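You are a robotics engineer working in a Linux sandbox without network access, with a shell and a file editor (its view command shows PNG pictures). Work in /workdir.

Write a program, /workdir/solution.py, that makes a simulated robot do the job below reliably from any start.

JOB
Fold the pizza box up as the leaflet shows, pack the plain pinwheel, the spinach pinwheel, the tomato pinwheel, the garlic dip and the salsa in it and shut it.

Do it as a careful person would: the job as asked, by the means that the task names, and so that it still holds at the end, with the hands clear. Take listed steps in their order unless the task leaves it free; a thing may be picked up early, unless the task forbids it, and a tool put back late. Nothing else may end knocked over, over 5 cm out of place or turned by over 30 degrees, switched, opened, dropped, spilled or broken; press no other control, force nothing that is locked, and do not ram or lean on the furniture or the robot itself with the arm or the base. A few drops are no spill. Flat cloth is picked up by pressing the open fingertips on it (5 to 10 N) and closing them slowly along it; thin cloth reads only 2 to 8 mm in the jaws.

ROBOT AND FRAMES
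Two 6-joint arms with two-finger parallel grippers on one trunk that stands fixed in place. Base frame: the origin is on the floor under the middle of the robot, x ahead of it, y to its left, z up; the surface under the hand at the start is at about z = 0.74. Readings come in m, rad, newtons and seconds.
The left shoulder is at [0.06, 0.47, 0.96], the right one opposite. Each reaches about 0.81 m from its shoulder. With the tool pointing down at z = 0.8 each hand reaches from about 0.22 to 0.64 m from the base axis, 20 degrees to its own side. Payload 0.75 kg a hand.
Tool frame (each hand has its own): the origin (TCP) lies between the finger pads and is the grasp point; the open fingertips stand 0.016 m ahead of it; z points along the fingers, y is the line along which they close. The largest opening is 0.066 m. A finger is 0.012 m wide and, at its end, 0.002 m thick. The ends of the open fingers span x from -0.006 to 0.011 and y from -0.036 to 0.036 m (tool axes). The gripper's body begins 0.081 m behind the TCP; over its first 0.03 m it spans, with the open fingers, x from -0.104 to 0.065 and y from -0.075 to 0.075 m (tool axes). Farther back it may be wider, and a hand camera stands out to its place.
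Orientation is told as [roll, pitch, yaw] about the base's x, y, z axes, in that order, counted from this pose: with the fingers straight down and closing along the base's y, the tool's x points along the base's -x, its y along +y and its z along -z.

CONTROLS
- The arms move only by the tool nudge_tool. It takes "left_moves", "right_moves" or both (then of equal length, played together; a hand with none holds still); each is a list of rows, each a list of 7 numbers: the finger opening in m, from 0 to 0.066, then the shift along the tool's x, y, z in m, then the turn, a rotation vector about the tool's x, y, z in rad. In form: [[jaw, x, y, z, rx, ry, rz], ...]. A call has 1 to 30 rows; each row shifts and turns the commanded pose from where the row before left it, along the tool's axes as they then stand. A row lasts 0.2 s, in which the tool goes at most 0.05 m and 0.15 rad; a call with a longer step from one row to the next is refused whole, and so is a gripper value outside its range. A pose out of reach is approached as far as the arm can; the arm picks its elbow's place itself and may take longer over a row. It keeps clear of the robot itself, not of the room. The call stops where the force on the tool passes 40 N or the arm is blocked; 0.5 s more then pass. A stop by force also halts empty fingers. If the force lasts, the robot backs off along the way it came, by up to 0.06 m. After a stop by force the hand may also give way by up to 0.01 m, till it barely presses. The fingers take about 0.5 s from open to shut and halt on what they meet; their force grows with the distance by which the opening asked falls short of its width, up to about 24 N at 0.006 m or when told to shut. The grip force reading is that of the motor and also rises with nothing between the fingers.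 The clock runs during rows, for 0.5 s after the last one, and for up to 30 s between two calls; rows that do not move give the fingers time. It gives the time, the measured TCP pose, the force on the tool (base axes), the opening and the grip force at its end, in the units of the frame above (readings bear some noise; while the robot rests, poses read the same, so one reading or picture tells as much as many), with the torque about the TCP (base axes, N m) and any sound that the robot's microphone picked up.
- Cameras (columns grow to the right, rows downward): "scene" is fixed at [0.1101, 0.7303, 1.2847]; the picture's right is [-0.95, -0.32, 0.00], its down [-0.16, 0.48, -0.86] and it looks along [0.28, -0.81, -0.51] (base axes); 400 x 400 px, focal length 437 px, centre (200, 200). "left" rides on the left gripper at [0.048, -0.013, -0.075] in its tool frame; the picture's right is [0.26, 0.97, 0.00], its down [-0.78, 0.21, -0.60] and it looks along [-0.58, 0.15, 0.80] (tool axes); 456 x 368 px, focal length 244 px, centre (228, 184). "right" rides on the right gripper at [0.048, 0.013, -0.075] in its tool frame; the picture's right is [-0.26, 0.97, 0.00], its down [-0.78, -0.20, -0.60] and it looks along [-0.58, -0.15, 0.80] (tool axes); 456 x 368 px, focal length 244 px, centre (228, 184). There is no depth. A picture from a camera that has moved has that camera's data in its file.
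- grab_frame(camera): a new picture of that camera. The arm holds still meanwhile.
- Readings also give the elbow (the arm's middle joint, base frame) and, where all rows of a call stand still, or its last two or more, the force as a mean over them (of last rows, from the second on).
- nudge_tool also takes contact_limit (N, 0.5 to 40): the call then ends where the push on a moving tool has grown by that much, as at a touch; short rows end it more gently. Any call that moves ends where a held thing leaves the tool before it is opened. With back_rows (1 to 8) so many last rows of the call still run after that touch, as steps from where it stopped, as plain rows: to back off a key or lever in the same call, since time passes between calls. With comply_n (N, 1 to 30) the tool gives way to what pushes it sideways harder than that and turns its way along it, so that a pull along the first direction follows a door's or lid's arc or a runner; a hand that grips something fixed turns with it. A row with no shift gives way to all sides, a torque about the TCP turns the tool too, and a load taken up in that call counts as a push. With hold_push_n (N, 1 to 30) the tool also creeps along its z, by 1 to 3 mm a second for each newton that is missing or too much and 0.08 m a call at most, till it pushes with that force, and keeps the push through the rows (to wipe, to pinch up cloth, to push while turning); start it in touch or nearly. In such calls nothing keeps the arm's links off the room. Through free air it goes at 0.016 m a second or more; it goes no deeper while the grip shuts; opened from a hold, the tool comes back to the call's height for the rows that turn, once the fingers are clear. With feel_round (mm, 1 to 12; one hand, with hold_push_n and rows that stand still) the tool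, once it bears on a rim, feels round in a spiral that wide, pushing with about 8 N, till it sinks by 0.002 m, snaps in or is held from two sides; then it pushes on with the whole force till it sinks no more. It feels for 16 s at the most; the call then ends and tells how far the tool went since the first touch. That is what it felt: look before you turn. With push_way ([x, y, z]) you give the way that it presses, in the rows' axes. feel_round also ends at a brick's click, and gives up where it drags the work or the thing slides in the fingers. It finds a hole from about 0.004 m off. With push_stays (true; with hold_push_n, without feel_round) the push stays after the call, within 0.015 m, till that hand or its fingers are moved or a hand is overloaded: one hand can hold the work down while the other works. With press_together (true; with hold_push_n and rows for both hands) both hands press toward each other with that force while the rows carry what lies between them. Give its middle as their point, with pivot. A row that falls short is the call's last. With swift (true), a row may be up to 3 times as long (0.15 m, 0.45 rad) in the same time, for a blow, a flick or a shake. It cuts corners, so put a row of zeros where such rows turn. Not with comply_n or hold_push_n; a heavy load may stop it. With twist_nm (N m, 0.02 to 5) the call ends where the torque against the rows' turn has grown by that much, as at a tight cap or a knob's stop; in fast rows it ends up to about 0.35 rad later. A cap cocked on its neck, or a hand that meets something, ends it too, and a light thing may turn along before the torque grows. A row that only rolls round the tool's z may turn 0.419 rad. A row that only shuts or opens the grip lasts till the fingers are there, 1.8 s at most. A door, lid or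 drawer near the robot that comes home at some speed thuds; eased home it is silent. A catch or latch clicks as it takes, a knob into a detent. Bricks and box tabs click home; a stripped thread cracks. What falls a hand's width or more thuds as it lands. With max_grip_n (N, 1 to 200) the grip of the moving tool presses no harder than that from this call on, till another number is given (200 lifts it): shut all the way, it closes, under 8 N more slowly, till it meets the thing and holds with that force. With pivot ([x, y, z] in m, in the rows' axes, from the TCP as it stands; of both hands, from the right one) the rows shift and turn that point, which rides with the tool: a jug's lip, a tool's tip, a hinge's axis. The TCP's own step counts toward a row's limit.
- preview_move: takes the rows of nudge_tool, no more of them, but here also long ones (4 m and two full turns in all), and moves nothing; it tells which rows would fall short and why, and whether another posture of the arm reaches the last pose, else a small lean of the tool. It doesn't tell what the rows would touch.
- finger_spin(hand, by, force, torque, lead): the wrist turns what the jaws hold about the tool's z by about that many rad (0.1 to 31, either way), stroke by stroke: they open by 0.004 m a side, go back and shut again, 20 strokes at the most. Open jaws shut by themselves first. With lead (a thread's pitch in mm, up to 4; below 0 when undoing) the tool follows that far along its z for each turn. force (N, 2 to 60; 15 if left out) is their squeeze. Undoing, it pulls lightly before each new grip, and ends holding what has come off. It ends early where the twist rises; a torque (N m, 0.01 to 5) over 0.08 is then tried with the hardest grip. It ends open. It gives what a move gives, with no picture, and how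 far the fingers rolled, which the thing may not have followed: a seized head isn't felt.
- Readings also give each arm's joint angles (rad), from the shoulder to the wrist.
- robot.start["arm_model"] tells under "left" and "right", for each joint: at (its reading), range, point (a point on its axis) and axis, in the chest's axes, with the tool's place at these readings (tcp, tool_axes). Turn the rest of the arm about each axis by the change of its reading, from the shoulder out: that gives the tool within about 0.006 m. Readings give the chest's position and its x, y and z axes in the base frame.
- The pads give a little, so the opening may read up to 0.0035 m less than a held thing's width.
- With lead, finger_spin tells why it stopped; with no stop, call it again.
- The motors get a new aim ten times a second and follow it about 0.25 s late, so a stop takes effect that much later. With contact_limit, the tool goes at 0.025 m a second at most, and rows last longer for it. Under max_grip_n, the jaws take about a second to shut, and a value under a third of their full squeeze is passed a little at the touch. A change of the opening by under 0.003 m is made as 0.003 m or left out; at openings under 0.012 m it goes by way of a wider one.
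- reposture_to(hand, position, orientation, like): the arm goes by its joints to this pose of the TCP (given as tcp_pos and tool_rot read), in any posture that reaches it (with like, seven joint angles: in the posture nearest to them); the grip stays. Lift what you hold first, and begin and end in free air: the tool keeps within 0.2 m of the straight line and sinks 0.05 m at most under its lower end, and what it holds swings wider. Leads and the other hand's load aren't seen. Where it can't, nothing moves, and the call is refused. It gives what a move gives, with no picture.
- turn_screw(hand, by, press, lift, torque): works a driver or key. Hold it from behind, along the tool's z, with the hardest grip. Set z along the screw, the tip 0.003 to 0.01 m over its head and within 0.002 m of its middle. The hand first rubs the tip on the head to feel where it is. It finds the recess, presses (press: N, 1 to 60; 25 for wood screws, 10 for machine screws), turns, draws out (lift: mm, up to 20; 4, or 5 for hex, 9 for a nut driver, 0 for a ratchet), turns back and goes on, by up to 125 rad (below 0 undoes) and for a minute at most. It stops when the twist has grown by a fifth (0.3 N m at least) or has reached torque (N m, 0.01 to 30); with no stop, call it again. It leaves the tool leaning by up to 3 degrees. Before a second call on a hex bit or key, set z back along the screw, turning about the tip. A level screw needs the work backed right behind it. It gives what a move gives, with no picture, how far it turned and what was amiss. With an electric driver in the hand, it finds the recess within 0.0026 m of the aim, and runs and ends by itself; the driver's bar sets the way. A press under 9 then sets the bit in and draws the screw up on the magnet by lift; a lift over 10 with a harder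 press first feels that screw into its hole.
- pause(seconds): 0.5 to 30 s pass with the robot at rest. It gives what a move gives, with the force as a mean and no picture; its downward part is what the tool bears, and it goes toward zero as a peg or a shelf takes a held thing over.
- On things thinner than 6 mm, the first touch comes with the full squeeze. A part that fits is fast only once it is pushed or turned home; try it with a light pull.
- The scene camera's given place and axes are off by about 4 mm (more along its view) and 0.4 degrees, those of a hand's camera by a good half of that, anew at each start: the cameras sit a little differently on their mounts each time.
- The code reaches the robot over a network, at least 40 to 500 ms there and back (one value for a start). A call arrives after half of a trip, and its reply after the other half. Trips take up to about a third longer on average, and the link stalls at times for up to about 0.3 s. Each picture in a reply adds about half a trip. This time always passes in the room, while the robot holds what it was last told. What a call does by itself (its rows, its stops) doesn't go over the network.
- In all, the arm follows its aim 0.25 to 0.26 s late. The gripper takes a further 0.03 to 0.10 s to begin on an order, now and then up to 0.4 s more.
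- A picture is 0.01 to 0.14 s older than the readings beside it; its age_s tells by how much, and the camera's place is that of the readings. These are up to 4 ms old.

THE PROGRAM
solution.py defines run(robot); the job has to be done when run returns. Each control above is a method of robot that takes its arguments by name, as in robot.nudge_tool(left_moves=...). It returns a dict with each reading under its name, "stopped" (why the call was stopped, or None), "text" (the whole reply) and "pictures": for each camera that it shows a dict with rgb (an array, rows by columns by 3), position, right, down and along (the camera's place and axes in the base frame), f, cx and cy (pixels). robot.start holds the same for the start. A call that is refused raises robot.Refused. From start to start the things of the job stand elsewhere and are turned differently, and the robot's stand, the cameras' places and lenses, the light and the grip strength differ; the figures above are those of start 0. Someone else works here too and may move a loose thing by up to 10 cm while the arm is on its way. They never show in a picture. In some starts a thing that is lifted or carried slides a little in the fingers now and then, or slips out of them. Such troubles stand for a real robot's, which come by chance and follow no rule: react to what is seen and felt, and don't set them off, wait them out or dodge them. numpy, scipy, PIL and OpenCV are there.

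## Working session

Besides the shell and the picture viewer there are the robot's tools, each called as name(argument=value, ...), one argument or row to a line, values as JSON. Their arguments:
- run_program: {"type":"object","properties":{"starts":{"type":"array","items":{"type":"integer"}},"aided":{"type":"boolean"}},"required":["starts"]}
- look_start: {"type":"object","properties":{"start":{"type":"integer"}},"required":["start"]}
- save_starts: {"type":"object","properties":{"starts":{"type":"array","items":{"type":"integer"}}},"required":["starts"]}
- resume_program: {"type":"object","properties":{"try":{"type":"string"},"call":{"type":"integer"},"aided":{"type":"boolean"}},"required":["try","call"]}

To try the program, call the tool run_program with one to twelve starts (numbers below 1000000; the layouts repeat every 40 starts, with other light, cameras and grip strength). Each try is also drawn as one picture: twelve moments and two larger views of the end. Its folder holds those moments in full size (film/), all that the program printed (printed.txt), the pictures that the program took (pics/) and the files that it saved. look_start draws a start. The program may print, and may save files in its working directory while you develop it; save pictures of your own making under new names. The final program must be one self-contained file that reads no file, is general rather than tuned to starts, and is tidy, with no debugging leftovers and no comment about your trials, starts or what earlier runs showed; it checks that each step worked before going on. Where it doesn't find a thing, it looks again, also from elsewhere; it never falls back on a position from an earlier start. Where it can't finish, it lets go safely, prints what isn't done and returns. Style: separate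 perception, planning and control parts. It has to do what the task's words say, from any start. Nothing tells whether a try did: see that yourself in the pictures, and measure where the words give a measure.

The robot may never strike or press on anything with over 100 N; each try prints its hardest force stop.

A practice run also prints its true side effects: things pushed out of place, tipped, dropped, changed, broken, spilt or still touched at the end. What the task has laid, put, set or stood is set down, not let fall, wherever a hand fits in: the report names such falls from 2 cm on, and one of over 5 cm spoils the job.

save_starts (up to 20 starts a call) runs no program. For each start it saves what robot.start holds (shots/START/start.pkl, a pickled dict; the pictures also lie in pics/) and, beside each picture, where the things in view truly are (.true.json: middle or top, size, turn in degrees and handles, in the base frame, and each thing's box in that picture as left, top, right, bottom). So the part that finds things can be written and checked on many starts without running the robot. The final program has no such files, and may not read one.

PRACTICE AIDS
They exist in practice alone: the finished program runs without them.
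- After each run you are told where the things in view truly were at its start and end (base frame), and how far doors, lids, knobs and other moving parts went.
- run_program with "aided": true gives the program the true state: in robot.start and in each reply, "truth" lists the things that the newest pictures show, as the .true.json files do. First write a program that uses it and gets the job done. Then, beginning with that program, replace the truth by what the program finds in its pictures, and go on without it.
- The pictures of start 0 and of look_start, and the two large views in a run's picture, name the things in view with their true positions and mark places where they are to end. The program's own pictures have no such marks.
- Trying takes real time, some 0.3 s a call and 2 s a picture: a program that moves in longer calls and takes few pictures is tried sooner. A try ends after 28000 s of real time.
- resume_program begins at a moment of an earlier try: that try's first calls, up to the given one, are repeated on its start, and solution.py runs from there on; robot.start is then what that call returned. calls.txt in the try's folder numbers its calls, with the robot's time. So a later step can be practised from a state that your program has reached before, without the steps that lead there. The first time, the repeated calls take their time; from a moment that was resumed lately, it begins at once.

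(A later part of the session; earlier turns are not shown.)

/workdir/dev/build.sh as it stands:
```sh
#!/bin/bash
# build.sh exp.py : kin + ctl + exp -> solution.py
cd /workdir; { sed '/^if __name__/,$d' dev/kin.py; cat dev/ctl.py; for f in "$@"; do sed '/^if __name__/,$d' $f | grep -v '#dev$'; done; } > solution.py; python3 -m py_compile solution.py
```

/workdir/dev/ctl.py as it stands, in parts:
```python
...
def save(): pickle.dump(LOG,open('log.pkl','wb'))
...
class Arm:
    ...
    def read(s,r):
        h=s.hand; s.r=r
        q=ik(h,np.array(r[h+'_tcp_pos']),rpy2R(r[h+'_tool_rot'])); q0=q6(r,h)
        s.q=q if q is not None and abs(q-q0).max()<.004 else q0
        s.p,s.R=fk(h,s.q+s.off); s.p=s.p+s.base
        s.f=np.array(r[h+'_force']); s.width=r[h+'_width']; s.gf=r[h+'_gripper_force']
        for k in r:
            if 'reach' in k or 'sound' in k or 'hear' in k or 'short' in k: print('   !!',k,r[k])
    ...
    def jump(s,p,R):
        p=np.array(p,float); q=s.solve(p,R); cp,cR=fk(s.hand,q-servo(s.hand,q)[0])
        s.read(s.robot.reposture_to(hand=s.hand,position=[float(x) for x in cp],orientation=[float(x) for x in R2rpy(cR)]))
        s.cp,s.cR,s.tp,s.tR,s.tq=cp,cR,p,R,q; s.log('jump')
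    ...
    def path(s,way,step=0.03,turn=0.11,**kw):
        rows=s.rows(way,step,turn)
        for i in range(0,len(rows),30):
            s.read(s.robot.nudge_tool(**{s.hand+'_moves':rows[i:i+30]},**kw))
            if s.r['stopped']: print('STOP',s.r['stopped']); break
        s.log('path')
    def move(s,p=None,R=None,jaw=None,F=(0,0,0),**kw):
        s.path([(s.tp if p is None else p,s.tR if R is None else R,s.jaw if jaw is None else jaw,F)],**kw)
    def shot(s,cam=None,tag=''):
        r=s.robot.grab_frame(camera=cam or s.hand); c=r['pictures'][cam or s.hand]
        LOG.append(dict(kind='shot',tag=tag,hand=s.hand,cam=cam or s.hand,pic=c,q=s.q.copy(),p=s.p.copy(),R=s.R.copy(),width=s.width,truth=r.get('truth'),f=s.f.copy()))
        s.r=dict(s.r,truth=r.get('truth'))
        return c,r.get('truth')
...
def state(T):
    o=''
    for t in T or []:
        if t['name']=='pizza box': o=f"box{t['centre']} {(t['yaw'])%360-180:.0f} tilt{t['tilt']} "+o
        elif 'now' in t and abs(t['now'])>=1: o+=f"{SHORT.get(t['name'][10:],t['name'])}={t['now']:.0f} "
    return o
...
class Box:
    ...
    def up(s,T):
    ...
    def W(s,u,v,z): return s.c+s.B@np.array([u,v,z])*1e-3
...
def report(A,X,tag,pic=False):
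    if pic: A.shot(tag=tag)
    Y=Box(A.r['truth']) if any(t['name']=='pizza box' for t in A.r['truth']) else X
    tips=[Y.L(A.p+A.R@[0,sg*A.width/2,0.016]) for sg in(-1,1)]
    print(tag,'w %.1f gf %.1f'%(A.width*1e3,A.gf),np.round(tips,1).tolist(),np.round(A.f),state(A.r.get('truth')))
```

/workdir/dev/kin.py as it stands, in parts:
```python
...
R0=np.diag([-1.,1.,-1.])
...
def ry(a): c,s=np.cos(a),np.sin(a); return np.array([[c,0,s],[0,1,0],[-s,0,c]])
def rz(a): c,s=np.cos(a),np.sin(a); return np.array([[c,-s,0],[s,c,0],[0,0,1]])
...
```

```bash
cd /workdir; cat $(ls -d runs/*/ | tail -1)printed.txt
```

```text
left [ 0.00284751 -0.00140134  0.00527069] [-8.6 15.1 24.5]
trial 0 5
down w 66.0 gf 0.1 [[152.9, -40.7, 2.3], [86.9, -40.5, 2.3]] [ 2. -1. 12.] box[0.396, -0.241, 0.741] -16 tilt0 
push w 66.0 gf 0.0 [[144.5, -33.3, 2.2], [78.5, -33.9, 3.0]] [10. -2. -4.] box[0.394, -0.242, 0.741] -17 tilt0 
a6 w 66.0 gf 0.0 [[137.4, -17.2, 3.2], [71.6, -21.8, 6.1]] [ 7.  2. -4.] box[0.387, -0.241, 0.741] -20 tilt0 
a12 w 66.0 gf 0.1 [[134.8, -16.0, 7.1], [69.1, -20.8, 10.1]] [ 9.  4. -4.] box[0.387, -0.241, 0.741] -20 tilt0 
off w 66.0 gf 0.1 [[153.0, -27.4, 81.0], [87.2, -31.8, 80.7]] [11.  3. -3.] box[0.387, -0.241, 0.741] -20 tilt0 
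trial 25 5
down w 65.5 gf 0.1 [[152.7, -40.5, 1.1], [93.3, -40.7, 28.8]] [ 2. -0.  8.] box[0.387, -0.241, 0.741] -20 tilt0 
push w 66.0 gf 0.1 [[128.8, -22.2, 3.9], [70.0, -24.5, 33.7]] [12.  2. -3.] box[0.385, -0.24, 0.741] -20 tilt0 
a6 w 66.0 gf 0.0 [[124.1, -24.2, 6.5], [65.9, -26.1, 37.6]] [ 8.  2. -4.] box[0.385, -0.24, 0.741] -20 tilt0 
a12 w 66.0 gf 0.0 [[125.1, -23.6, 9.9], [66.7, -25.5, 40.7]] [ 9.  2. -5.] box[0.385, -0.24, 0.741] -20 tilt0 
off w 66.0 gf 0.1 [[144.6, -36.8, 79.9], [84.8, -37.6, 107.7]] [13.  3. -3.] box[0.385, -0.24, 0.741] -20 tilt0 
trial 45 5
   !! right hand out of reach, approached as far as the arm can row 1 (row 1: joint 2 at its end (1 is at the shoulder); short by 0.006 m and 0.0 rad)
down w 66.0 gf 0.1 [[150.9, -41.9, 2.5], [104.4, -41.4, 49.3]] [ 8.  2. -1.] box[0.385, -0.24, 0.741] -20 tilt0 
push w 66.0 gf 0.0 [[128.2, -21.8, 13.2], [82.9, -24.5, 61.1]] [18.  4. -5.] box[0.385, -0.24, 0.741] -20 tilt0 
a6 w 66.0 gf 0.1 [[125.9, -21.7, 19.2], [81.1, -24.6, 67.5]] [18.  4. -6.] box[0.385, -0.24, 0.741] -20 tilt0 
a12 w 66.0 gf 0.1 [[125.3, -22.2, 22.7], [80.5, -25.1, 71.0]] [18.  4. -6.] box[0.385, -0.24, 0.741] -20 tilt0 
   !! right hand out of reach, approached as far as the arm can row 1 (row 1: joint 2 at its end (1 is at the shoulder); short by 0.009 m and 0.0 rad)
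off w 66.0 gf 0.0 [[133.3, -36.2, 91.0], [86.6, -37.3, 137.5]] [18.  2. -2.] box[0.385, -0.24, 0.741] -20 tilt0 
trial 45 10
down w 66.0 gf 0.0 [[145.0, -36.7, 9.0], [98.1, -37.3, 55.5]] [3. 0. 3.] box[0.385, -0.24, 0.741] -20 tilt0 
push w 66.0 gf 0.1 [[101.3, -2.6, 18.5], [58.0, -8.1, 68.0]] [13.  4. -5.] box[0.385, -0.24, 0.741] -20 tilt0 
a6 w 66.0 gf 0.0 [[99.5, -3.6, 23.0], [56.7, -8.8, 73.0]] [17.  3. -5.] box[0.385, -0.24, 0.741] -20 tilt0 
a12 w 66.0 gf 0.1 [[99.1, -3.8, 25.9], [56.0, -9.0, 75.6]] [17.  4. -5.] box[0.385, -0.24, 0.741] -20 tilt0 
off w 66.0 gf 0.0 [[132.8, -35.0, 92.5], [85.9, -36.2, 138.9]] [17.  2. -4.] box[0.385, -0.24, 0.741] -20 tilt0 
```

```bash
cd /workdir; cat > dev/e3.py <<'E'
def run(robot):
    A=Arm(robot,'right',9); Lf=Arm(robot,'left'); X=Box(robot.start['truth'])
    Lf.jump([0.25,0.7,1.05],R0)
    rep=lambda t,p=False: report(A,X,t,p)
    try:
        def pose(uA,v,z,lean,w):
            R=X.B@ry(-np.radians(lean))@rz(np.pi/2)@R0
            return X.W(uA,v,z)-R@[0,w/2,0.016],R
        v=-20
        A.jump(*pose(86,v,70,-2.5,.066)); A.shot('scene')
        for P,g,l0,turn in ((15,4,-1.2,.1),(15,2,-1.2,.05),(22,7,-1.2,.1),(22,7,-0.6,.05)):
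            print('trial',P,g,l0,turn); X.up(A.r['truth']); u=82; F=(0,0,-P)
            A.path([(*pose(u,v,15,l0,.066),.066),(*pose(u,v,8,l0,.066),.066),(*pose(u,v,2.7,l0,.066),.066),(*pose(u,v,2.7,l0,.066),.066,F)],step=.02); rep('press')
            A.move(*pose(u,v,2.7,l0,.062),jaw=0,F=F,max_grip_n=g); rep('close')
            w=A.width
            A.move(*pose(u,v,2.7,5,w),F=F,turn=turn); rep('lean')
            if 'LS' in state(A.r['truth']):
                A.move(*pose(u,v,2.7,15,w),F=F,turn=turn); rep('lean')
                A.move(*pose(u,v,2.7,35,w),F=F,turn=turn); rep('lean',1)
            A.move(jaw=.066,F=F); rep('open')
            A.move(*pose(u,v,70,20,.066)); A.move(*pose(u,v,70,-3,.066)); rep('up')
            if 'LS' in state(A.r['truth']): break
        A.shot('scene')
    finally: save()
E
dev/build.sh dev/e3.py
```

```text
(no output)
```

run_program(
  starts=[9],
  aided=true,
)

```text
start 9: the program ran to its end; ended at 48 s after 37 calls; force stops 0; side effects: none; picture: runs/010_start9/film.png
truly, at the start (base frame, m): pizza box middle [0.393, -0.234, 0.741], turned 164.0 degrees; plain pinwheel middle [0.582, 0.172, 0.754], turned -85.0 degrees; pizza box inside top [0.393, -0.235, 0.743], turned 164.0 degrees; spinach pinwheel middle [0.497, 0.165, 0.754], turned -15.0 degrees; tomato pinwheel middle [0.413, 0.157, 0.754], turned 55.0 degrees; garlic dip middle [0.549, 0.087, 0.754], turned 95.0 degrees; salsa middle [0.46, 0.079, 0.754], turned 95.0 degrees; black serving tray middle [0.501, 0.124, 0.746], turned 95.0 degrees; pizza box right front ear middle [0.311, -0.079, 0.741], turned to -0.0 degrees (shut 90.0, open 0.0); pizza box inner wall middle [0.442, -0.059, 0.741], turned to 0.0 degrees (shut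 90.0, open 0.0); pizza box right side middle [0.277, -0.201, 0.741], turned to 0.0 degrees (shut 90.0, open 0.0); pizza box wall top middle [0.435, -0.085, 0.741], turned to -0.0 degrees (shut 90.0, open 0.0); pizza box front wall middle [0.427, -0.112, 0.741], turned to -0.0 degrees (shut 90.0, open 0.0); small orange t-shirt middle [0.472, 0.368, 0.772], its own corners (two of the hem, then the upper outer ends) [[0.551, 0.373, 0.741], [0.479, 0.365, 0.741], [0.423, 0.467, 0.741], [0.527, 0.291, 0.741]], the middle of its top edge [0.388, 0.391, 0.745], 20% lying open; pizza box right back ear middle [0.243, -0.323, 0.741], turned to 0.0 degrees (shut 90.0, open 0.0); pizza box back wall middle [0.36, -0.355, 0.741], turned to -0.0 degrees (shut 90.0, open 0.0)
truly, at the end (base frame, m): pizza box middle [0.35, -0.226, 0.742], turned 164.0 degrees; plain pinwheel middle [0.582, 0.172, 0.754], turned -85.0 degrees; pizza box inside top [0.35, -0.227, 0.743], turned 164.0 degrees; spinach pinwheel middle [0.497, 0.165, 0.754], turned -15.0 degrees; tomato pinwheel middle [0.413, 0.157, 0.754], turned 55.0 degrees; garlic dip middle [0.549, 0.087, 0.754], turned 95.0 degrees; salsa middle [0.46, 0.079, 0.754], turned 95.0 degrees; pizza box left side middle [0.467, -0.259, 0.742], turned to 0.7 degrees (shut 90.0, open 0.0); pizza box left back ear middle [0.433, -0.38, 0.742], turned to 0.1 degrees (shut 90.0, open 0.0); pizza box left front ear middle [0.501, -0.136, 0.742], turned to 0.1 degrees (shut 90.0, open 0.0); pizza box back wall middle [0.316, -0.347, 0.741], turned to -0.0 degrees (shut 90.0, open 0.0); pizza box front wall middle [0.385, -0.104, 0.742], turned to 0.1 degrees (shut 90.0, open 0.0); pizza box wall top middle [0.392, -0.077, 0.742], turned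 to -0.0 degrees (shut 90.0, open 0.0); pizza box inner wall middle [0.4, -0.051, 0.742], turned to -0.0 degrees (shut 90.0, open 0.0); pizza box left lid wing middle [0.389, -0.497, 0.742], turned to 0.0 degrees (shut 90.0, open 0.0); pizza box right side middle [0.234, -0.193, 0.742], turned to 0.0 degrees (shut 90.0, open 0.0)
truly, parts that move: pizza box right front ear turns from 90 (shut) to 0 (open) degrees: -0 at the start, -0 to -0 on the way, -0 at the end; pizza box inner wall turns from 90 (shut) to 0 (open) degrees: 0 at the start, 0 to 0 on the way, -0 at the end; pizza box right side turns from 90 (shut) to 0 (open) degrees: 0 at the start, 0 to 0 on the way, 0 at the end; pizza box wall top turns from 90 (shut) to 0 (open) degrees: -0 at the start, -0 to -0 on the way, -0 at the end; pizza box front wall turns from 90 (shut) to 0 (open) degrees: -0 at the start, -0 to 0.1 on the way, 0.1 at the end; pizza box right back ear turns from 90 (shut) to 0 (open) degrees: 0 at the start, 0 to 0.1 on the way, 0.1 at the end; pizza box back wall turns from 90 (shut) to 0 (open) degrees: -0 at the start, -0 to -0 on the way, -0 at the end; pizza box left front ear turns from 90 (shut) to 0 (open) degrees: -0 at the start, -0 to 0.1 on the way, 0.1 at the end
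-25.1, 12.4], [84.5, -24.3, 4.7]] [1. 1. 1.] box[0.397, -0.234, 0.742] -16 tilt0 
open w 64.5 gf 0.1 [[135.4, -28.6, 38.6], [81.6, -24.4, 3.3]] [ 1. -4. 12.] box[0.39, -0.231, 0.741] -16 tilt0 
up w 66.0 gf 0.1 [[157.2, -22.1, 66.6], [91.3, -21.8, 69.7]] [-10.  -4.   2.] box[0.385, -0.231, 0.742] -15 tilt0 
trial 15 2 -1.2 0.05
press w 65.8 gf 0.0 [[148.0, -20.3, 1.4], [82.2, -20.3, 2.7]] [ 0. -2. 18.] box[0.385, -0.231, 0.741] -15 tilt0 
close w 59.5 gf 4.4 [[144.1, -20.5, 1.2], [84.6, -20.5, 2.5]] [9. 3. 7.] box[0.384, -0.231, 0.741] -15 tilt0 
lean w 54.5 gf 3.4 [[143.6, -21.2, 7.0], [89.3, -20.9, 2.8]] [10.  2.  7.] box[0.381, -0.23, 0.741] -16 tilt0 LS=7 
lean w 40.0 gf 0.0 [[128.6, -21.4, 12.0], [89.7, -20.5, 2.9]] [6. 3. 7.] box[0.381, -0.23, 0.741] -16 tilt0 
lean w 5.0 gf 0.1 [[96.6, -22.7, 7.8], [92.4, -22.5, 5.2]] [ 3.  2. -1.] box[0.384, -0.231, 0.742] -16 tilt0 
open w 64.3 gf 0.0 [[141.6, -27.5, 38.7], [88.1, -23.8, 3.2]] [ 2. -3. 12.] box[0.375, -0.228, 0.741] -16 tilt0 
up w 66.0 gf 0.1 [[163.4, -19.9, 66.9], [97.5, -19.9, 70.2]] [-9. -4.  1.] box[0.37, -0.228, 0.742] -16 tilt0 
trial 22 7 -1.2 0.1
press w 66.0 gf 0.0 [[147.6, -20.4, 0.9], [81.6, -20.3, 2.3]] [ 5.  0. 27.] box[0.37, -0.228, 0.741] -16 tilt0 
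close w 62.0 gf 5.3 [[143.9, -19.8, 1.1], [81.9, -20.1, 2.0]] [ 8.  3. 14.] box[0.37, -0.228, 0.741] -16 tilt0 
lean w 62.0 gf 4.9 [[143.5, -20.5, 6.9], [81.6, -20.5, 2.3]] [11.  3. 11.] box[0.369, -0.227, 0.741] -16 tilt0 LS=7 
lean w 41.8 gf 0.0 [[122.7, -22.3, 11.7], [82.0, -20.7, 2.4]] [ 0. -1. 16.] box[0.37, -0.227, 0.741] -16 tilt0 
lean w 0.0 gf 10.9 [[84.3, -24.2, 3.3], [84.3, -24.2, 3.3]] [2. 2. 2.] box[0.372, -0.229, 0.742] -16 tilt0 
open w 63.5 gf 0.1 [[137.1, -29.9, 37.1], [83.8, -24.7, 3.0]] [ 3. -5. 18.] box[0.365, -0.227, 0.741] -16 tilt0 
up w 66.0 gf 0.1 [[160.9, -19.7, 66.6], [95.0, -20.0, 70.1]] [-9. -3.  2.] box[0.358, -0.226, 0.742] -16 tilt0 
trial 22 7 -0.6 0.05
press w 66.0 gf 0.0 [[148.0, -21.0, 1.4], [82.0, -21.0, 2.1]] [ 5.  1. 26.] box[0.358, -0.226, 0.741] -16 tilt0 
close w 62.0 gf 3.9 [[143.8, -20.9, 1.6], [81.8, -20.9, 2.3]] [ 8.  2. 12.] box[0.358, -0.226, 0.741] -16 tilt0 
lean w 43.7 gf 1.2 [[126.6, -21.4, 5.0], [83.0, -21.0, 2.1]] [ 2.  1. 16.] box[0.358, -0.226, 0.741] -16 tilt0 
open w 65.0 gf 0.1 [[146.8, -22.1, 7.2], [82.0, -20.9, 2.2]] [ 2. -1. 13.] box[0.352, -0.225, 0.741] -16 tilt0 
up w 65.8 gf 0.1 [[156.0, -18.9, 65.7], [90.3, -18.8, 68.9]] [-8. -4.  1.] box[0.35, -0.226, 0.742] -16 tilt0
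```

```bash
cd /workdir; head -c 900 $(ls -d runs/*/ | tail -1)printed.txt
```

```text
trial 15 4 -1.2 0.1
press w 66.0 gf 0.1 [[148.1, -22.0, 1.2], [82.1, -21.8, 2.5]] [-0. -2. 20.] box[0.393, -0.234, 0.741] -16 tilt0 
close w 62.0 gf 5.4 [[143.6, -21.8, 1.5], [81.6, -21.7, 2.6]] [7. 1. 7.] box[0.394, -0.234, 0.741] -16 tilt0 
lean w 62.0 gf 4.4 [[143.6, -22.4, 7.5], [81.8, -22.2, 2.8]] [10.  3.  8.] box[0.393, -0.234, 0.741] -16 tilt0 LS=7 
lean w 43.5 gf 0.0 [[124.1, -23.2, 12.8], [81.8, -22.1, 2.8]] [2. 0. 7.] box[0.395, -0.234, 0.741] -16 tilt0 
lean w 14.5 gf 0.0 [[96.8, -25.1, 12.4], [84.5, -24.3, 4.7]] [1. 1. 1.] box[0.397, -0.234, 0.742] -16 tilt0 
open w 64.5 gf 0.1 [[135.4, -28.6, 38.6], [81.6, -24.4, 3.3]] [ 1. -4. 12.] box[0.39, -0.231, 0.741] -16 tilt0 
up w 66.0 gf 0.1 [[157.2, -22.1, 66.6], [91.3, -21.8, 69.7]] [-10.  -4.   2.] box[0.385, -0.231, 0.742] -15 tilt0 
trial 15 2 -1.2 0.05
press w 65.8 gf 0.0 [[148.0, -20.3, 1.4], [82.2, -20.3, 2.7]] [ 0. -2. 18
```

```bash
cd /workdir; python3 - <<'E'
s=open('dev/e3.py').read()
a=s.index("        for P,g,l0,turn in"); b=s.index("        A.shot('scene')\n    finally")
s=s[:a]+'''        for P,g,l0,u,steps in ((22,7,-1.8,82,(3,6,8,10,12,14,17,20,25,30)),(25,12,-1.8,90,(3,6,8,10,12,14,17,20,25,30)),(25,12,-1.8,90,(30,))):
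            print('trial',P,g,l0,u); X.up(A.r['truth']); F=(0,0,-P); w0=(147.5-u)*1e-3
            A.path([(*pose(u,v,15,l0,w0),w0),(*pose(u,v,8,l0,w0),w0),(*pose(u,v,2.7,l0,w0),w0),(*pose(u,v,2.7,l0,w0),w0,F)],step=.02); rep('press')
            A.move(*pose(u,v,2.7,l0,w0-.004),jaw=0,F=F,max_grip_n=g); rep('close')
            w=A.width
            for a in steps:
                A.move(*pose(u,v,2.7,a,w),F=F,turn=.14); rep('lean',a==6)
                if 'LS' not in state(A.r['truth']): break
            A.move(jaw=.066,F=F); rep('open')
            A.move(*pose(u,v,70,20,.066)); A.move(*pose(u,v,70,-3,.066)); rep('up')
            if 'LS=1 ' not in state(A.r['truth']) and 'LS' in state(A.r['truth']): break
'''+s[b:]
open('dev/e3.py','w').write(s)
E
dev/build.sh dev/e3.py
```

```text
(no output)
```

run_program(
  starts=[9],
  aided=true,
)

```text
start 9: the program ran to its end; ended at 38 s after 31 calls; force stops 0; side effects: none; picture: runs/011_start9/film.png
truly, at the start (base frame, m): pizza box middle [0.393, -0.234, 0.741], turned 164.0 degrees; plain pinwheel middle [0.582, 0.172, 0.754], turned -85.0 degrees; pizza box inside top [0.393, -0.235, 0.743], turned 164.0 degrees; spinach pinwheel middle [0.497, 0.165, 0.754], turned -15.0 degrees; tomato pinwheel middle [0.413, 0.157, 0.754], turned 55.0 degrees; garlic dip middle [0.549, 0.087, 0.754], turned 95.0 degrees; salsa middle [0.46, 0.079, 0.754], turned 95.0 degrees; black serving tray middle [0.501, 0.124, 0.746], turned 95.0 degrees; pizza box right front ear middle [0.311, -0.079, 0.741], turned to -0.0 degrees (shut 90.0, open 0.0); pizza box inner wall middle [0.442, -0.059, 0.741], turned to 0.0 degrees (shut 90.0, open 0.0); pizza box right side middle [0.277, -0.201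, 0.741], turned to 0.0 degrees (shut 90.0, open 0.0); pizza box wall top middle [0.435, -0.085, 0.741], turned to -0.0 degrees (shut 90.0, open 0.0); pizza box front wall middle [0.427, -0.112, 0.741], turned to -0.0 degrees (shut 90.0, open 0.0); small orange t-shirt middle [0.472, 0.368, 0.772], its own corners (two of the hem, then the upper outer ends) [[0.551, 0.373, 0.741], [0.479, 0.365, 0.741], [0.423, 0.467, 0.741], [0.527, 0.291, 0.741]], the middle of its top edge [0.388, 0.391, 0.745], 20% lying open; pizza box right back ear middle [0.243, -0.323, 0.741], turned to 0.0 degrees (shut 90.0, open 0.0); pizza box back wall middle [0.36, -0.355, 0.741], turned to -0.0 degrees (shut 90.0, open 0.0)
truly, at the end (base frame, m): pizza box middle [0.365, -0.23, 0.741], turned 163.0 degrees; plain pinwheel middle [0.582, 0.172, 0.754], turned -85.0 degrees; pizza box inside top [0.365, -0.231, 0.743], turned 163.0 degrees; spinach pinwheel middle [0.497, 0.165, 0.754], turned -15.0 degrees; tomato pinwheel middle [0.413, 0.157, 0.754], turned 55.0 degrees; garlic dip middle [0.549, 0.087, 0.754], turned 95.0 degrees; salsa middle [0.46, 0.079, 0.754], turned 95.0 degrees; pizza box left side middle [0.481, -0.265, 0.742], turned to 0.1 degrees (shut 90.0, open 0.0); pizza box left back ear middle [0.444, -0.385, 0.742], turned to 0.1 degrees (shut 90.0, open 0.0); pizza box left front ear middle [0.518, -0.143, 0.742], turned to 0.1 degrees (shut 90.0, open 0.0); pizza box back wall middle [0.328, -0.351, 0.741], turned to -0.0 degrees (shut 90.0, open 0.0); pizza box front wall middle [0.402, -0.109, 0.742], turned to 0.1 degrees (shut 90.0, open 0.0); pizza box wall top middle [0.41, -0.082, 0.742], turned to -0.0 degrees (shut 90.0, open 0.0); pizza box left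 lid wing middle [0.399, -0.502, 0.742], turned to 0.0 degrees (shut 90.0, open 0.0); pizza box inner wall middle [0.418, -0.056, 0.742], turned to -0.0 degrees (shut 90.0, open 0.0); pizza box right side middle [0.249, -0.195, 0.742], turned to 0.0 degrees (shut 90.0, open 0.0)
truly, parts that move: pizza box right front ear turns from 90 (shut) to 0 (open) degrees: -0 at the start, -0 to -0 on the way, -0 at the end; pizza box inner wall turns from 90 (shut) to 0 (open) degrees: 0 at the start, 0 to 0 on the way, -0 at the end; pizza box right side turns from 90 (shut) to 0 (open) degrees: 0 at the start, 0 to 0 on the way, 0 at the end; pizza box wall top turns from 90 (shut) to 0 (open) degrees: -0 at the start, -0 to -0 on the way, -0 at the end; pizza box front wall turns from 90 (shut) to 0 (open) degrees: -0 at the start, -0 to 0.1 on the way, 0.1 at the end; pizza box right back ear turns from 90 (shut) to 0 (open) degrees: 0 at the start, 0 to 0 on the way, 0 at the end; pizza box back wall turns from 90 (shut) to 0 (open) degrees: -0 at the start, -0 to 0.1 on the way, -0 at the end; pizza box left front ear turns from 90 (shut) to 0 (open) degrees: -0 at the start, -0 to 0.1 on the way, 0.1 at the end
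] [ 7.  0. 28.] box[0.393, -0.234, 0.741] -16 tilt0 
close w 63.5 gf 12.2 [[143.7, -20.5, 0.7], [80.2, -20.5, 2.6]] [ 9.  3. 13.] box[0.394, -0.234, 0.741] -16 tilt0 
lean w 63.5 gf 6.2 [[143.5, -20.5, 5.6], [80.0, -20.3, 2.6]] [10.  2. 14.] box[0.394, -0.234, 0.741] -16 tilt0 LS=6 
lean w 63.3 gf 5.5 [[143.2, -20.8, 8.5], [80.2, -20.4, 2.7]] [ 9.  2. 13.] box[0.394, -0.234, 0.741] -16 tilt0 LS=9 
lean w 63.3 gf 5.8 [[143.2, -21.3, 10.4], [80.3, -20.4, 2.7]] [12.  1. 13.] box[0.393, -0.233, 0.741] -16 tilt0 LS=11 
lean w 42.0 gf 0.0 [[121.9, -21.5, 8.5], [80.3, -20.7, 2.6]] [ 2.  1. 17.] box[0.395, -0.233, 0.741] -16 tilt0 
open w 65.0 gf 0.0 [[143.5, -22.4, 12.8], [79.3, -20.7, 2.8]] [ 4. -2. 14.] box[0.39, -0.232, 0.741] -16 tilt0 
up w 66.0 gf 0.0 [[153.5, -19.5, 67.4], [87.6, -20.1, 70.7]] [-10.  -3.   0.] box[0.388, -0.233, 0.741] -16 tilt0 
trial 25 12 -1.8 90
press w 57.3 gf 1.0 [[145.3, -22.0, 0.8], [88.0, -22.0, 2.6]] [ 5.  1. 31.] box[0.388, -0.233, 0.741] -16 tilt0 
close w 56.0 gf 10.2 [[143.7, -22.1, 1.1], [87.8, -22.1, 2.6]] [ 5.  2. 16.] box[0.388, -0.233, 0.741] -16 tilt0 
lean w 55.8 gf 9.7 [[143.5, -22.2, 5.1], [87.8, -22.1, 2.6]] [ 7.  0. 14.] box[0.388, -0.233, 0.741] -16 tilt0 LS=5 
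lean w 55.8 gf 9.6 [[143.5, -22.2, 8.0], [88.0, -21.9, 2.7]] [ 7.  0. 16.] box[0.388, -0.233, 0.741] -16 tilt0 LS=8 
lean w 55.8 gf 10.2 [[142.9, -22.5, 9.5], [87.5, -21.9, 2.8]] [ 8. -1. 16.] box[0.388, -0.232, 0.741] -16 tilt0 LS=10 
lean w 55.5 gf 9.8 [[142.7, -23.2, 11.1], [87.8, -22.2, 2.7]] [10.  0. 15.] box[0.387, -0.232, 0.741] -16 tilt0 LS=11 
lean w 44.7 gf 0.1 [[132.0, -23.8, 10.5], [88.0, -22.1, 2.8]] [ 4. -0. 18.] box[0.388, -0.232, 0.741] -16 tilt0 
open w 64.5 gf 0.0 [[150.2, -25.1, 14.6], [86.9, -22.3, 3.0]] [ 6. -0. 18.] box[0.383, -0.231, 0.741] -16 tilt0 
up w 65.8 gf 0.1 [[164.7, -19.7, 67.3], [99.0, -20.0, 70.4]] [-11.  -3.   0.] box[0.379, -0.231, 0.741] -16 tilt0 
trial 25 12 -1.8 90
press w 57.0 gf 0.0 [[146.7, -21.2, 0.8], [89.8, -21.3, 2.5]] [-2. -3. 28.] box[0.379, -0.231, 0.741] -16 tilt0 
close w 54.0 gf 9.2 [[143.9, -21.1, 0.9], [89.9, -21.2, 2.5]] [ 6.  1. 14.] box[0.379, -0.231, 0.741] -16 tilt0 
lean w 0.0 gf 0.1 [[90.6, -21.1, 3.2], [90.6, -21.1, 3.2]] [ 0. -0.  9.] box[0.382, -0.232, 0.741] -17 tilt0 
open w 63.5 gf 0.1 [[145.2, -27.1, 33.0], [89.3, -21.7, 3.4]] [ 8. -2. 24.] box[0.374, -0.229, 0.741] -17 tilt0 
up w 66.0 gf 0.1 [[169.5, -16.5, 66.0], [103.6, -17.3, 69.4]] [-9. -3.  2.] box[0.365, -0.23, 0.741] -17 tilt0
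```

```bash
cd /workdir; head -c -1900 $(ls -d runs/*/ | tail -1)printed.txt
```

```text
trial 22 7 -1.8 82
press w 65.8 gf 0.1 [[146.6, -20.2, 0.6], [80.8, -20.4, 2.5]] [ 7.  0. 28.] box[0.393, -0.234, 0.741] -16 tilt0 
close w 63.5 gf 12.2 [[143.7, -20.5, 0.7], [80.2, -20.5, 2.6]] [ 9.  3. 13.] box[0.394, -0.234, 0.741] -16 tilt0 
lean w 63.5 gf 6.2 [[143.5, -20.5, 5.6], [80.0, -20.3, 2.6]] [10.  2. 14.] box[0.394, -0.234, 0.741] -16 tilt0 LS=6 
lean w 63.3 gf 5.5 [[143.2, -20.8, 8.5], [80.2, -20.4, 2.7]] [ 9.  2. 13.] box[0.394, -0.234, 0.741] -16 tilt0 LS=9 
lean w 63.3 gf 5.8 [[143.2, -21.3, 10.4], [80.3, -20.4, 2.7]] [12.  1. 13.] box[0.393, -0.233, 0.741] -16 tilt0 LS=11 
lean w 42.0 gf 0.0 [[121.9, -21.5, 8.5], [80.3, -20.7, 2.6]] [ 2.  1. 17.] box[0
```

```bash
cd /workdir
python3 - <<'E'
s=open('dev/ctl.py').read()
s=s.replace("""{t['now']:.0f} \"""","""{t['now']:.1f} \"""")
open('dev/ctl.py','w').write(s)
E
cat > dev/e5.py <<'E'
def run(robot):
    A=Arm(robot,'right',9); Lf=Arm(robot,'left'); X=Box(robot.start['truth'])
    Lf.jump([0.25,0.7,1.05],R0)
    rep=lambda t,p=False: report(A,X,t,p)
    def lift(name,pt,out,reach,P,g,steps,flip=1,l0=-1.8,hold=0):
        # pt: where the inner tip stands (u,v); out: direction to the edge (deg); reach: distance to the edge
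        print('trial',name,P,g); X.up(A.r['truth']); F=(0,0,-P); w0=min(.066,(reach+2.5)*1e-3)
        def pose(z,lean,w):
            R=X.B@rz(np.radians(out))@ry(-np.radians(lean))@rz(flip*np.pi/2)@R0
            return X.W(*pt,z)-R@[0,flip*w/2,0.016],R
        A.move(jaw=w0); A.jump(*pose(60,l0,w0)); A.shot()
        A.path([(*pose(15,l0,w0),w0),(*pose(8,l0,w0),w0),(*pose(2.7,l0,w0),w0),(*pose(2.7,l0,w0),w0,F)],step=.02); rep('press')
        A.move(*pose(2.7,l0,w0-.004),jaw=0,F=F,max_grip_n=g); rep('close')
        w=A.width
        for a in steps:
            A.move(*pose(2.7,a,w),F=F,turn=.05); rep('lean')
            for i in range(hold):
                A.read(robot.pause(seconds=2)); rep(' wait')
            if A.width<w-.006: break
        A.move(jaw=.066,F=F); rep('open')
        A.move(*pose(70,20,.066)); A.move(*pose(70,-3,.066)); rep('up')
    try:
        lift('side',(90,-20),0,55.5,25,8,(6,),hold=4)
        lift('ear',(-118,94),90,62.5,22,6,(5,10,15,25,35,45))
        lift('side',(90,-20),0,55.5,30,20,(5,10,15,25,35))
        A.shot('scene')
    finally: save()
E
dev/build.sh dev/e5.py
```

```text
(no output)
```

run_program(
  starts=[9],
  aided=true,
)

```text
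start 9: the program ran to its end; ended at 52 s after 38 calls; force stops 1, the hardest at 40 N; side effects: none; picture: runs/012_start9/film.png
truly, at the start (base frame, m): pizza box middle [0.393, -0.234, 0.741], turned 164.0 degrees; plain pinwheel middle [0.582, 0.172, 0.754], turned -85.0 degrees; pizza box inside top [0.393, -0.235, 0.743], turned 164.0 degrees; spinach pinwheel middle [0.497, 0.165, 0.754], turned -15.0 degrees; tomato pinwheel middle [0.413, 0.157, 0.754], turned 55.0 degrees; garlic dip middle [0.549, 0.087, 0.754], turned 95.0 degrees; salsa middle [0.46, 0.079, 0.754], turned 95.0 degrees; black serving tray middle [0.501, 0.124, 0.746], turned 95.0 degrees; pizza box right front ear middle [0.311, -0.079, 0.741], turned to -0.0 degrees (shut 90.0, open 0.0); pizza box inner wall middle [0.442, -0.059, 0.741], turned to 0.0 degrees (shut 90.0, open 0.0); pizza box right side middle [0.277, -0.201, 0.741], turned to 0.0 degrees (shut 90.0, open 0.0); pizza box wall top middle [0.435, -0.085, 0.741], turned to -0.0 degrees (shut 90.0, open 0.0); pizza box front wall middle [0.427, -0.112, 0.741], turned to -0.0 degrees (shut 90.0, open 0.0); small orange t-shirt middle [0.472, 0.368, 0.772], its own corners (two of the hem, then the upper outer ends) [[0.551, 0.373, 0.741], [0.479, 0.365, 0.741], [0.423, 0.467, 0.741], [0.527, 0.291, 0.741]], the middle of its top edge [0.388, 0.391, 0.745], 20% lying open; pizza box right back ear middle [0.243, -0.323, 0.741], turned to 0.0 degrees (shut 90.0, open 0.0); pizza box back wall middle [0.36, -0.355, 0.741], turned to -0.0 degrees (shut 90.0, open 0.0)
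truly, at the end (base frame, m): pizza box middle [0.388, -0.238, 0.742], turned 167.0 degrees; plain pinwheel middle [0.582, 0.172, 0.754], turned -85.0 degrees; pizza box inside top [0.387, -0.24, 0.743], turned 167.0 degrees; spinach pinwheel middle [0.497, 0.165, 0.754], turned -15.0 degrees; tomato pinwheel middle [0.413, 0.157, 0.754], turned 55.0 degrees; garlic dip middle [0.549, 0.087, 0.754], turned 95.0 degrees; salsa middle [0.46, 0.079, 0.754], turned 95.0 degrees; pizza box left side middle [0.506, -0.265, 0.742], turned to 0.0 degrees (shut 90.0, open 0.0); pizza box left back ear middle [0.478, -0.388, 0.742], turned to 0.0 degrees (shut 90.0, open 0.0); pizza box left front ear middle [0.534, -0.141, 0.742], turned to 0.0 degrees (shut 90.0, open 0.0); pizza box back wall middle [0.36, -0.362, 0.742], turned to 0.0 degrees (shut 90.0, open 0.0); pizza box front wall middle [0.415, -0.115, 0.742], turned to 0.0 degrees (shut 90.0, open 0.0); pizza box wall top middle [0.421, -0.088, 0.742], turned to -0.0 degrees (shut 90.0, open 0.0); pizza box inner wall middle [0.427, -0.061, 0.742], turned to -0.0 degrees (shut 90.0, open 0.0); pizza box left lid wing middle [0.441, -0.507, 0.742], turned to 0.0 degrees (shut 90.0, open 0.0); pizza box right side middle [0.269, -0.212, 0.742], turned to 0.0 degrees (shut 90.0, open 0.0)
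truly, parts that move: pizza box right front ear turns from 90 (shut) to 0 (open) degrees: -0 at the start, -0 to 31.6 on the way, 10.8 at the end; pizza box inner wall turns from 90 (shut) to 0 (open) degrees: 0 at the start, 0 to 0 on the way, -0 at the end; pizza box right side turns from 90 (shut) to 0 (open) degrees: 0 at the start, 0 to 0 on the way, 0 at the end; pizza box wall top turns from 90 (shut) to 0 (open) degrees: -0 at the start, -0 to -0 on the way, -0 at the end; pizza box front wall turns from 90 (shut) to 0 (open) degrees: -0 at the start, -0 to -0 on the way, 0 at the end; pizza box right back ear turns from 90 (shut) to 0 (open) degrees: 0 at the start, 0 to 0 on the way, 0 at the end; pizza box back wall turns from 90 (shut) to 0 (open) degrees: -0 at the start, -0.1 to -0 on the way, 0 at the end; pizza box left front ear turns from 90 (shut) to 0 (open) degrees: -0 at the start, -0 to -0 on the way, 0 at the end
tilt0 LS=8.3 
 wait w 55.0 gf 6.0 [[143.2, -21.0, 8.1], [88.4, -20.5, 3.0]] [ 9.  1. 15.] box[0.393, -0.233, 0.741] -16 tilt0 LS=8.3 
open w 65.0 gf 0.1 [[152.5, -21.5, 9.3], [87.8, -20.5, 3.0]] [ 8.  1. 17.] box[0.389, -0.233, 0.741] -16 tilt0 
up w 66.0 gf 0.1 [[164.6, -18.1, 66.6], [98.6, -18.4, 69.9]] [-10.  -3.   1.] box[0.385, -0.234, 0.741] -16 tilt0 
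trial ear 22 6
press w 65.3 gf 0.1 [[-117.9, 157.3, -1.3], [-118.1, 92.0, 0.9]] [ 1.  3. 25.] box[0.385, -0.234, 0.742] -16 tilt0 
close w 63.5 gf 3.7 [[-117.6, 155.7, -0.8], [-118.0, 92.2, 0.9]] [ 4.  9. 10.] box[0.385, -0.233, 0.742] -16 tilt0 
lean w 61.5 gf 7.7 [[-117.7, 154.9, 6.0], [-118.2, 93.6, 0.9]] [ 5. 11.  9.] box[0.386, -0.233, 0.742] -15 tilt0 RFE=7.2 
lean w 61.5 gf 6.5 [[-117.5, 154.5, 10.6], [-117.9, 93.8, 1.1]] [ 5. 11.  8.] box[0.386, -0.234, 0.742] -15 tilt0 RFE=11.7 
lean w 60.7 gf 4.2 [[-117.5, 152.9, 14.9], [-117.7, 93.8, 1.0]] [ 4.  9. 10.] box[0.386, -0.236, 0.742] -14 tilt0 RFE=15.9 
lean w 57.8 gf 4.7 [[-117.2, 150.3, 24.5], [-117.5, 97.4, 1.3]] [ 3.  8. 12.] box[0.387, -0.236, 0.742] -13 tilt0 RFE=25.6 
lean w 57.5 gf 4.0 [[-118.0, 146.4, 29.9], [-117.7, 96.4, 1.5]] [ 0.  2. 12.] box[0.388, -0.235, 0.742] -13 tilt0 RFE=31.6 
   !! right hand out of reach, approached as far as the arm can row 1 (row 1: joint 6 at its end (1 is at the shoulder); short by 0.003 m and 0.035 rad)
lean w 57.5 gf 3.9 [[-117.9, 146.2, 29.8], [-117.7, 96.3, 1.3]] [1. 3. 8.] box[0.388, -0.235, 0.742] -13 tilt0 RFE=31.6 
open w 64.0 gf 0.0 [[-117.1, 151.8, 33.0], [-117.6, 96.3, 1.3]] [1. 2. 8.] box[0.388, -0.237, 0.742] -13 tilt0 RFE=10.8 
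up w 65.5 gf 0.0 [[-110.6, 198.7, 63.0], [-113.3, 135.0, 78.2]] [ -6. -12.   1.] box[0.388, -0.238, 0.742] -13 tilt0 RFE=10.8 
trial side 30 20
STOP stopped in row 6 (right hand): the force on the tool passed its limit at 40 N (the readings are from after the stop); the commanded pose is now the measured one
press w 58.7 gf 0.4 [[146.6, -20.4, 0.4], [87.9, -20.6, 2.3]] [3. 2. 1.] box[0.387, -0.238, 0.741] -13 tilt0 
close w 28.8 gf 0.1 [[133.3, -19.2, 8.8], [104.5, -19.0, 9.5]] [ 7.  2. -4.] box[0.388, -0.238, 0.742] -13 tilt0 
lean w 0.0 gf 8.6 [[102.7, -20.2, 11.8], [102.7, -20.2, 11.8]] [ 9.  3. -4.] box[0.388, -0.238, 0.742] -13 tilt0 
open w 66.0 gf 0.1 [[135.3, -20.8, 14.4], [69.5, -18.9, 9.2]] [ 8.  4. -4.] box[0.388, -0.238, 0.742] -13 tilt0 
up w 66.0 gf 0.1 [[170.6, -13.6, 110.3], [104.6, -13.4, 108.9]] [-11.  -3.  -0.] box[0.388, -0.238, 0.742] -13 tilt0
```

```bash
cd /workdir; head -c -1900 $(ls -d runs/*/ | tail -1)printed.txt
```

```text
trial side 25 8
press w 58.0 gf 0.1 [[147.0, -20.2, 0.7], [89.0, -20.2, 2.6]] [-2. -0. 28.] box[0.393, -0.234, 0.741] -16 tilt0 
close w 55.3 gf 6.5 [[144.1, -20.0, 1.2], [88.8, -20.0, 2.9]] [ 8.  3. 16.] box[0.393, -0.234, 0.741] -16 tilt0 
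lean w 55.0 gf 6.1 [[143.6, -20.9, 7.8], [88.8, -20.4, 2.8]] [12.  2. 15.] box[0.393, -0.234, 0.741] -16 tilt0 LS=8.2 
 wait w 55.0 gf 5.9 [[143.4, -21.1, 8.0], [88.6, -20.5, 2.8]] [11.  2. 15.] box[0.393, -0.234, 0.741] -16 tilt0 LS=8.3 
 wait w 55.0 gf 5.6 [[143.4, -21.3, 8.0], [88.6, -20.8, 2.8]] [10.  2. 15.] box[0.393, -0.233, 0.741] -16 tilt0 LS=8.3 
 wait w 55.0 gf 6.2 [[143.3, -20.9, 8.2], [88.5, -20.4, 3.0]] [ 9.  1. 16.] box[0.393, -0.233, 0.741] -16 tilt0 LS=8.3 
 wait w 55.0 gf 6.0 [[143.2, -21.0, 8.1], [88.4, -20.5, 3.0]] [ 9.  1. 15.] box[0.393, -0.233, 0.741] -16 tilt0 LS=8.3 
open w 65.0 gf 0.1 [[152.5, -21.5, 9.3], [87.8, -20.5, 3.0]] [ 8.  1. 17.] box[0.389, -0.233, 0.741] -16 tilt0 
up w 66.0 gf 0.1 [[164.6, -18.1, 66.6], [98.6, -18.4, 69.9]] [-10.  -3.   1.] box[0.385, -0.234, 0.741] -16 tilt0 
trial ear 22 6
press w 65.3 gf 0.1 [[-117.9, 157.3, -1.3], [-118.1, 92.0, 0.9]] [ 1.  3. 25.] box[0.385, -0.234, 0.742] -16 tilt0 
close w 63.5 gf 3.7 [[-117.6, 155.7, -0.8], [-118.0, 92.2, 0.9]] [ 4.  9. 10.] box[0.385, -0.233, 0.742] -16
```

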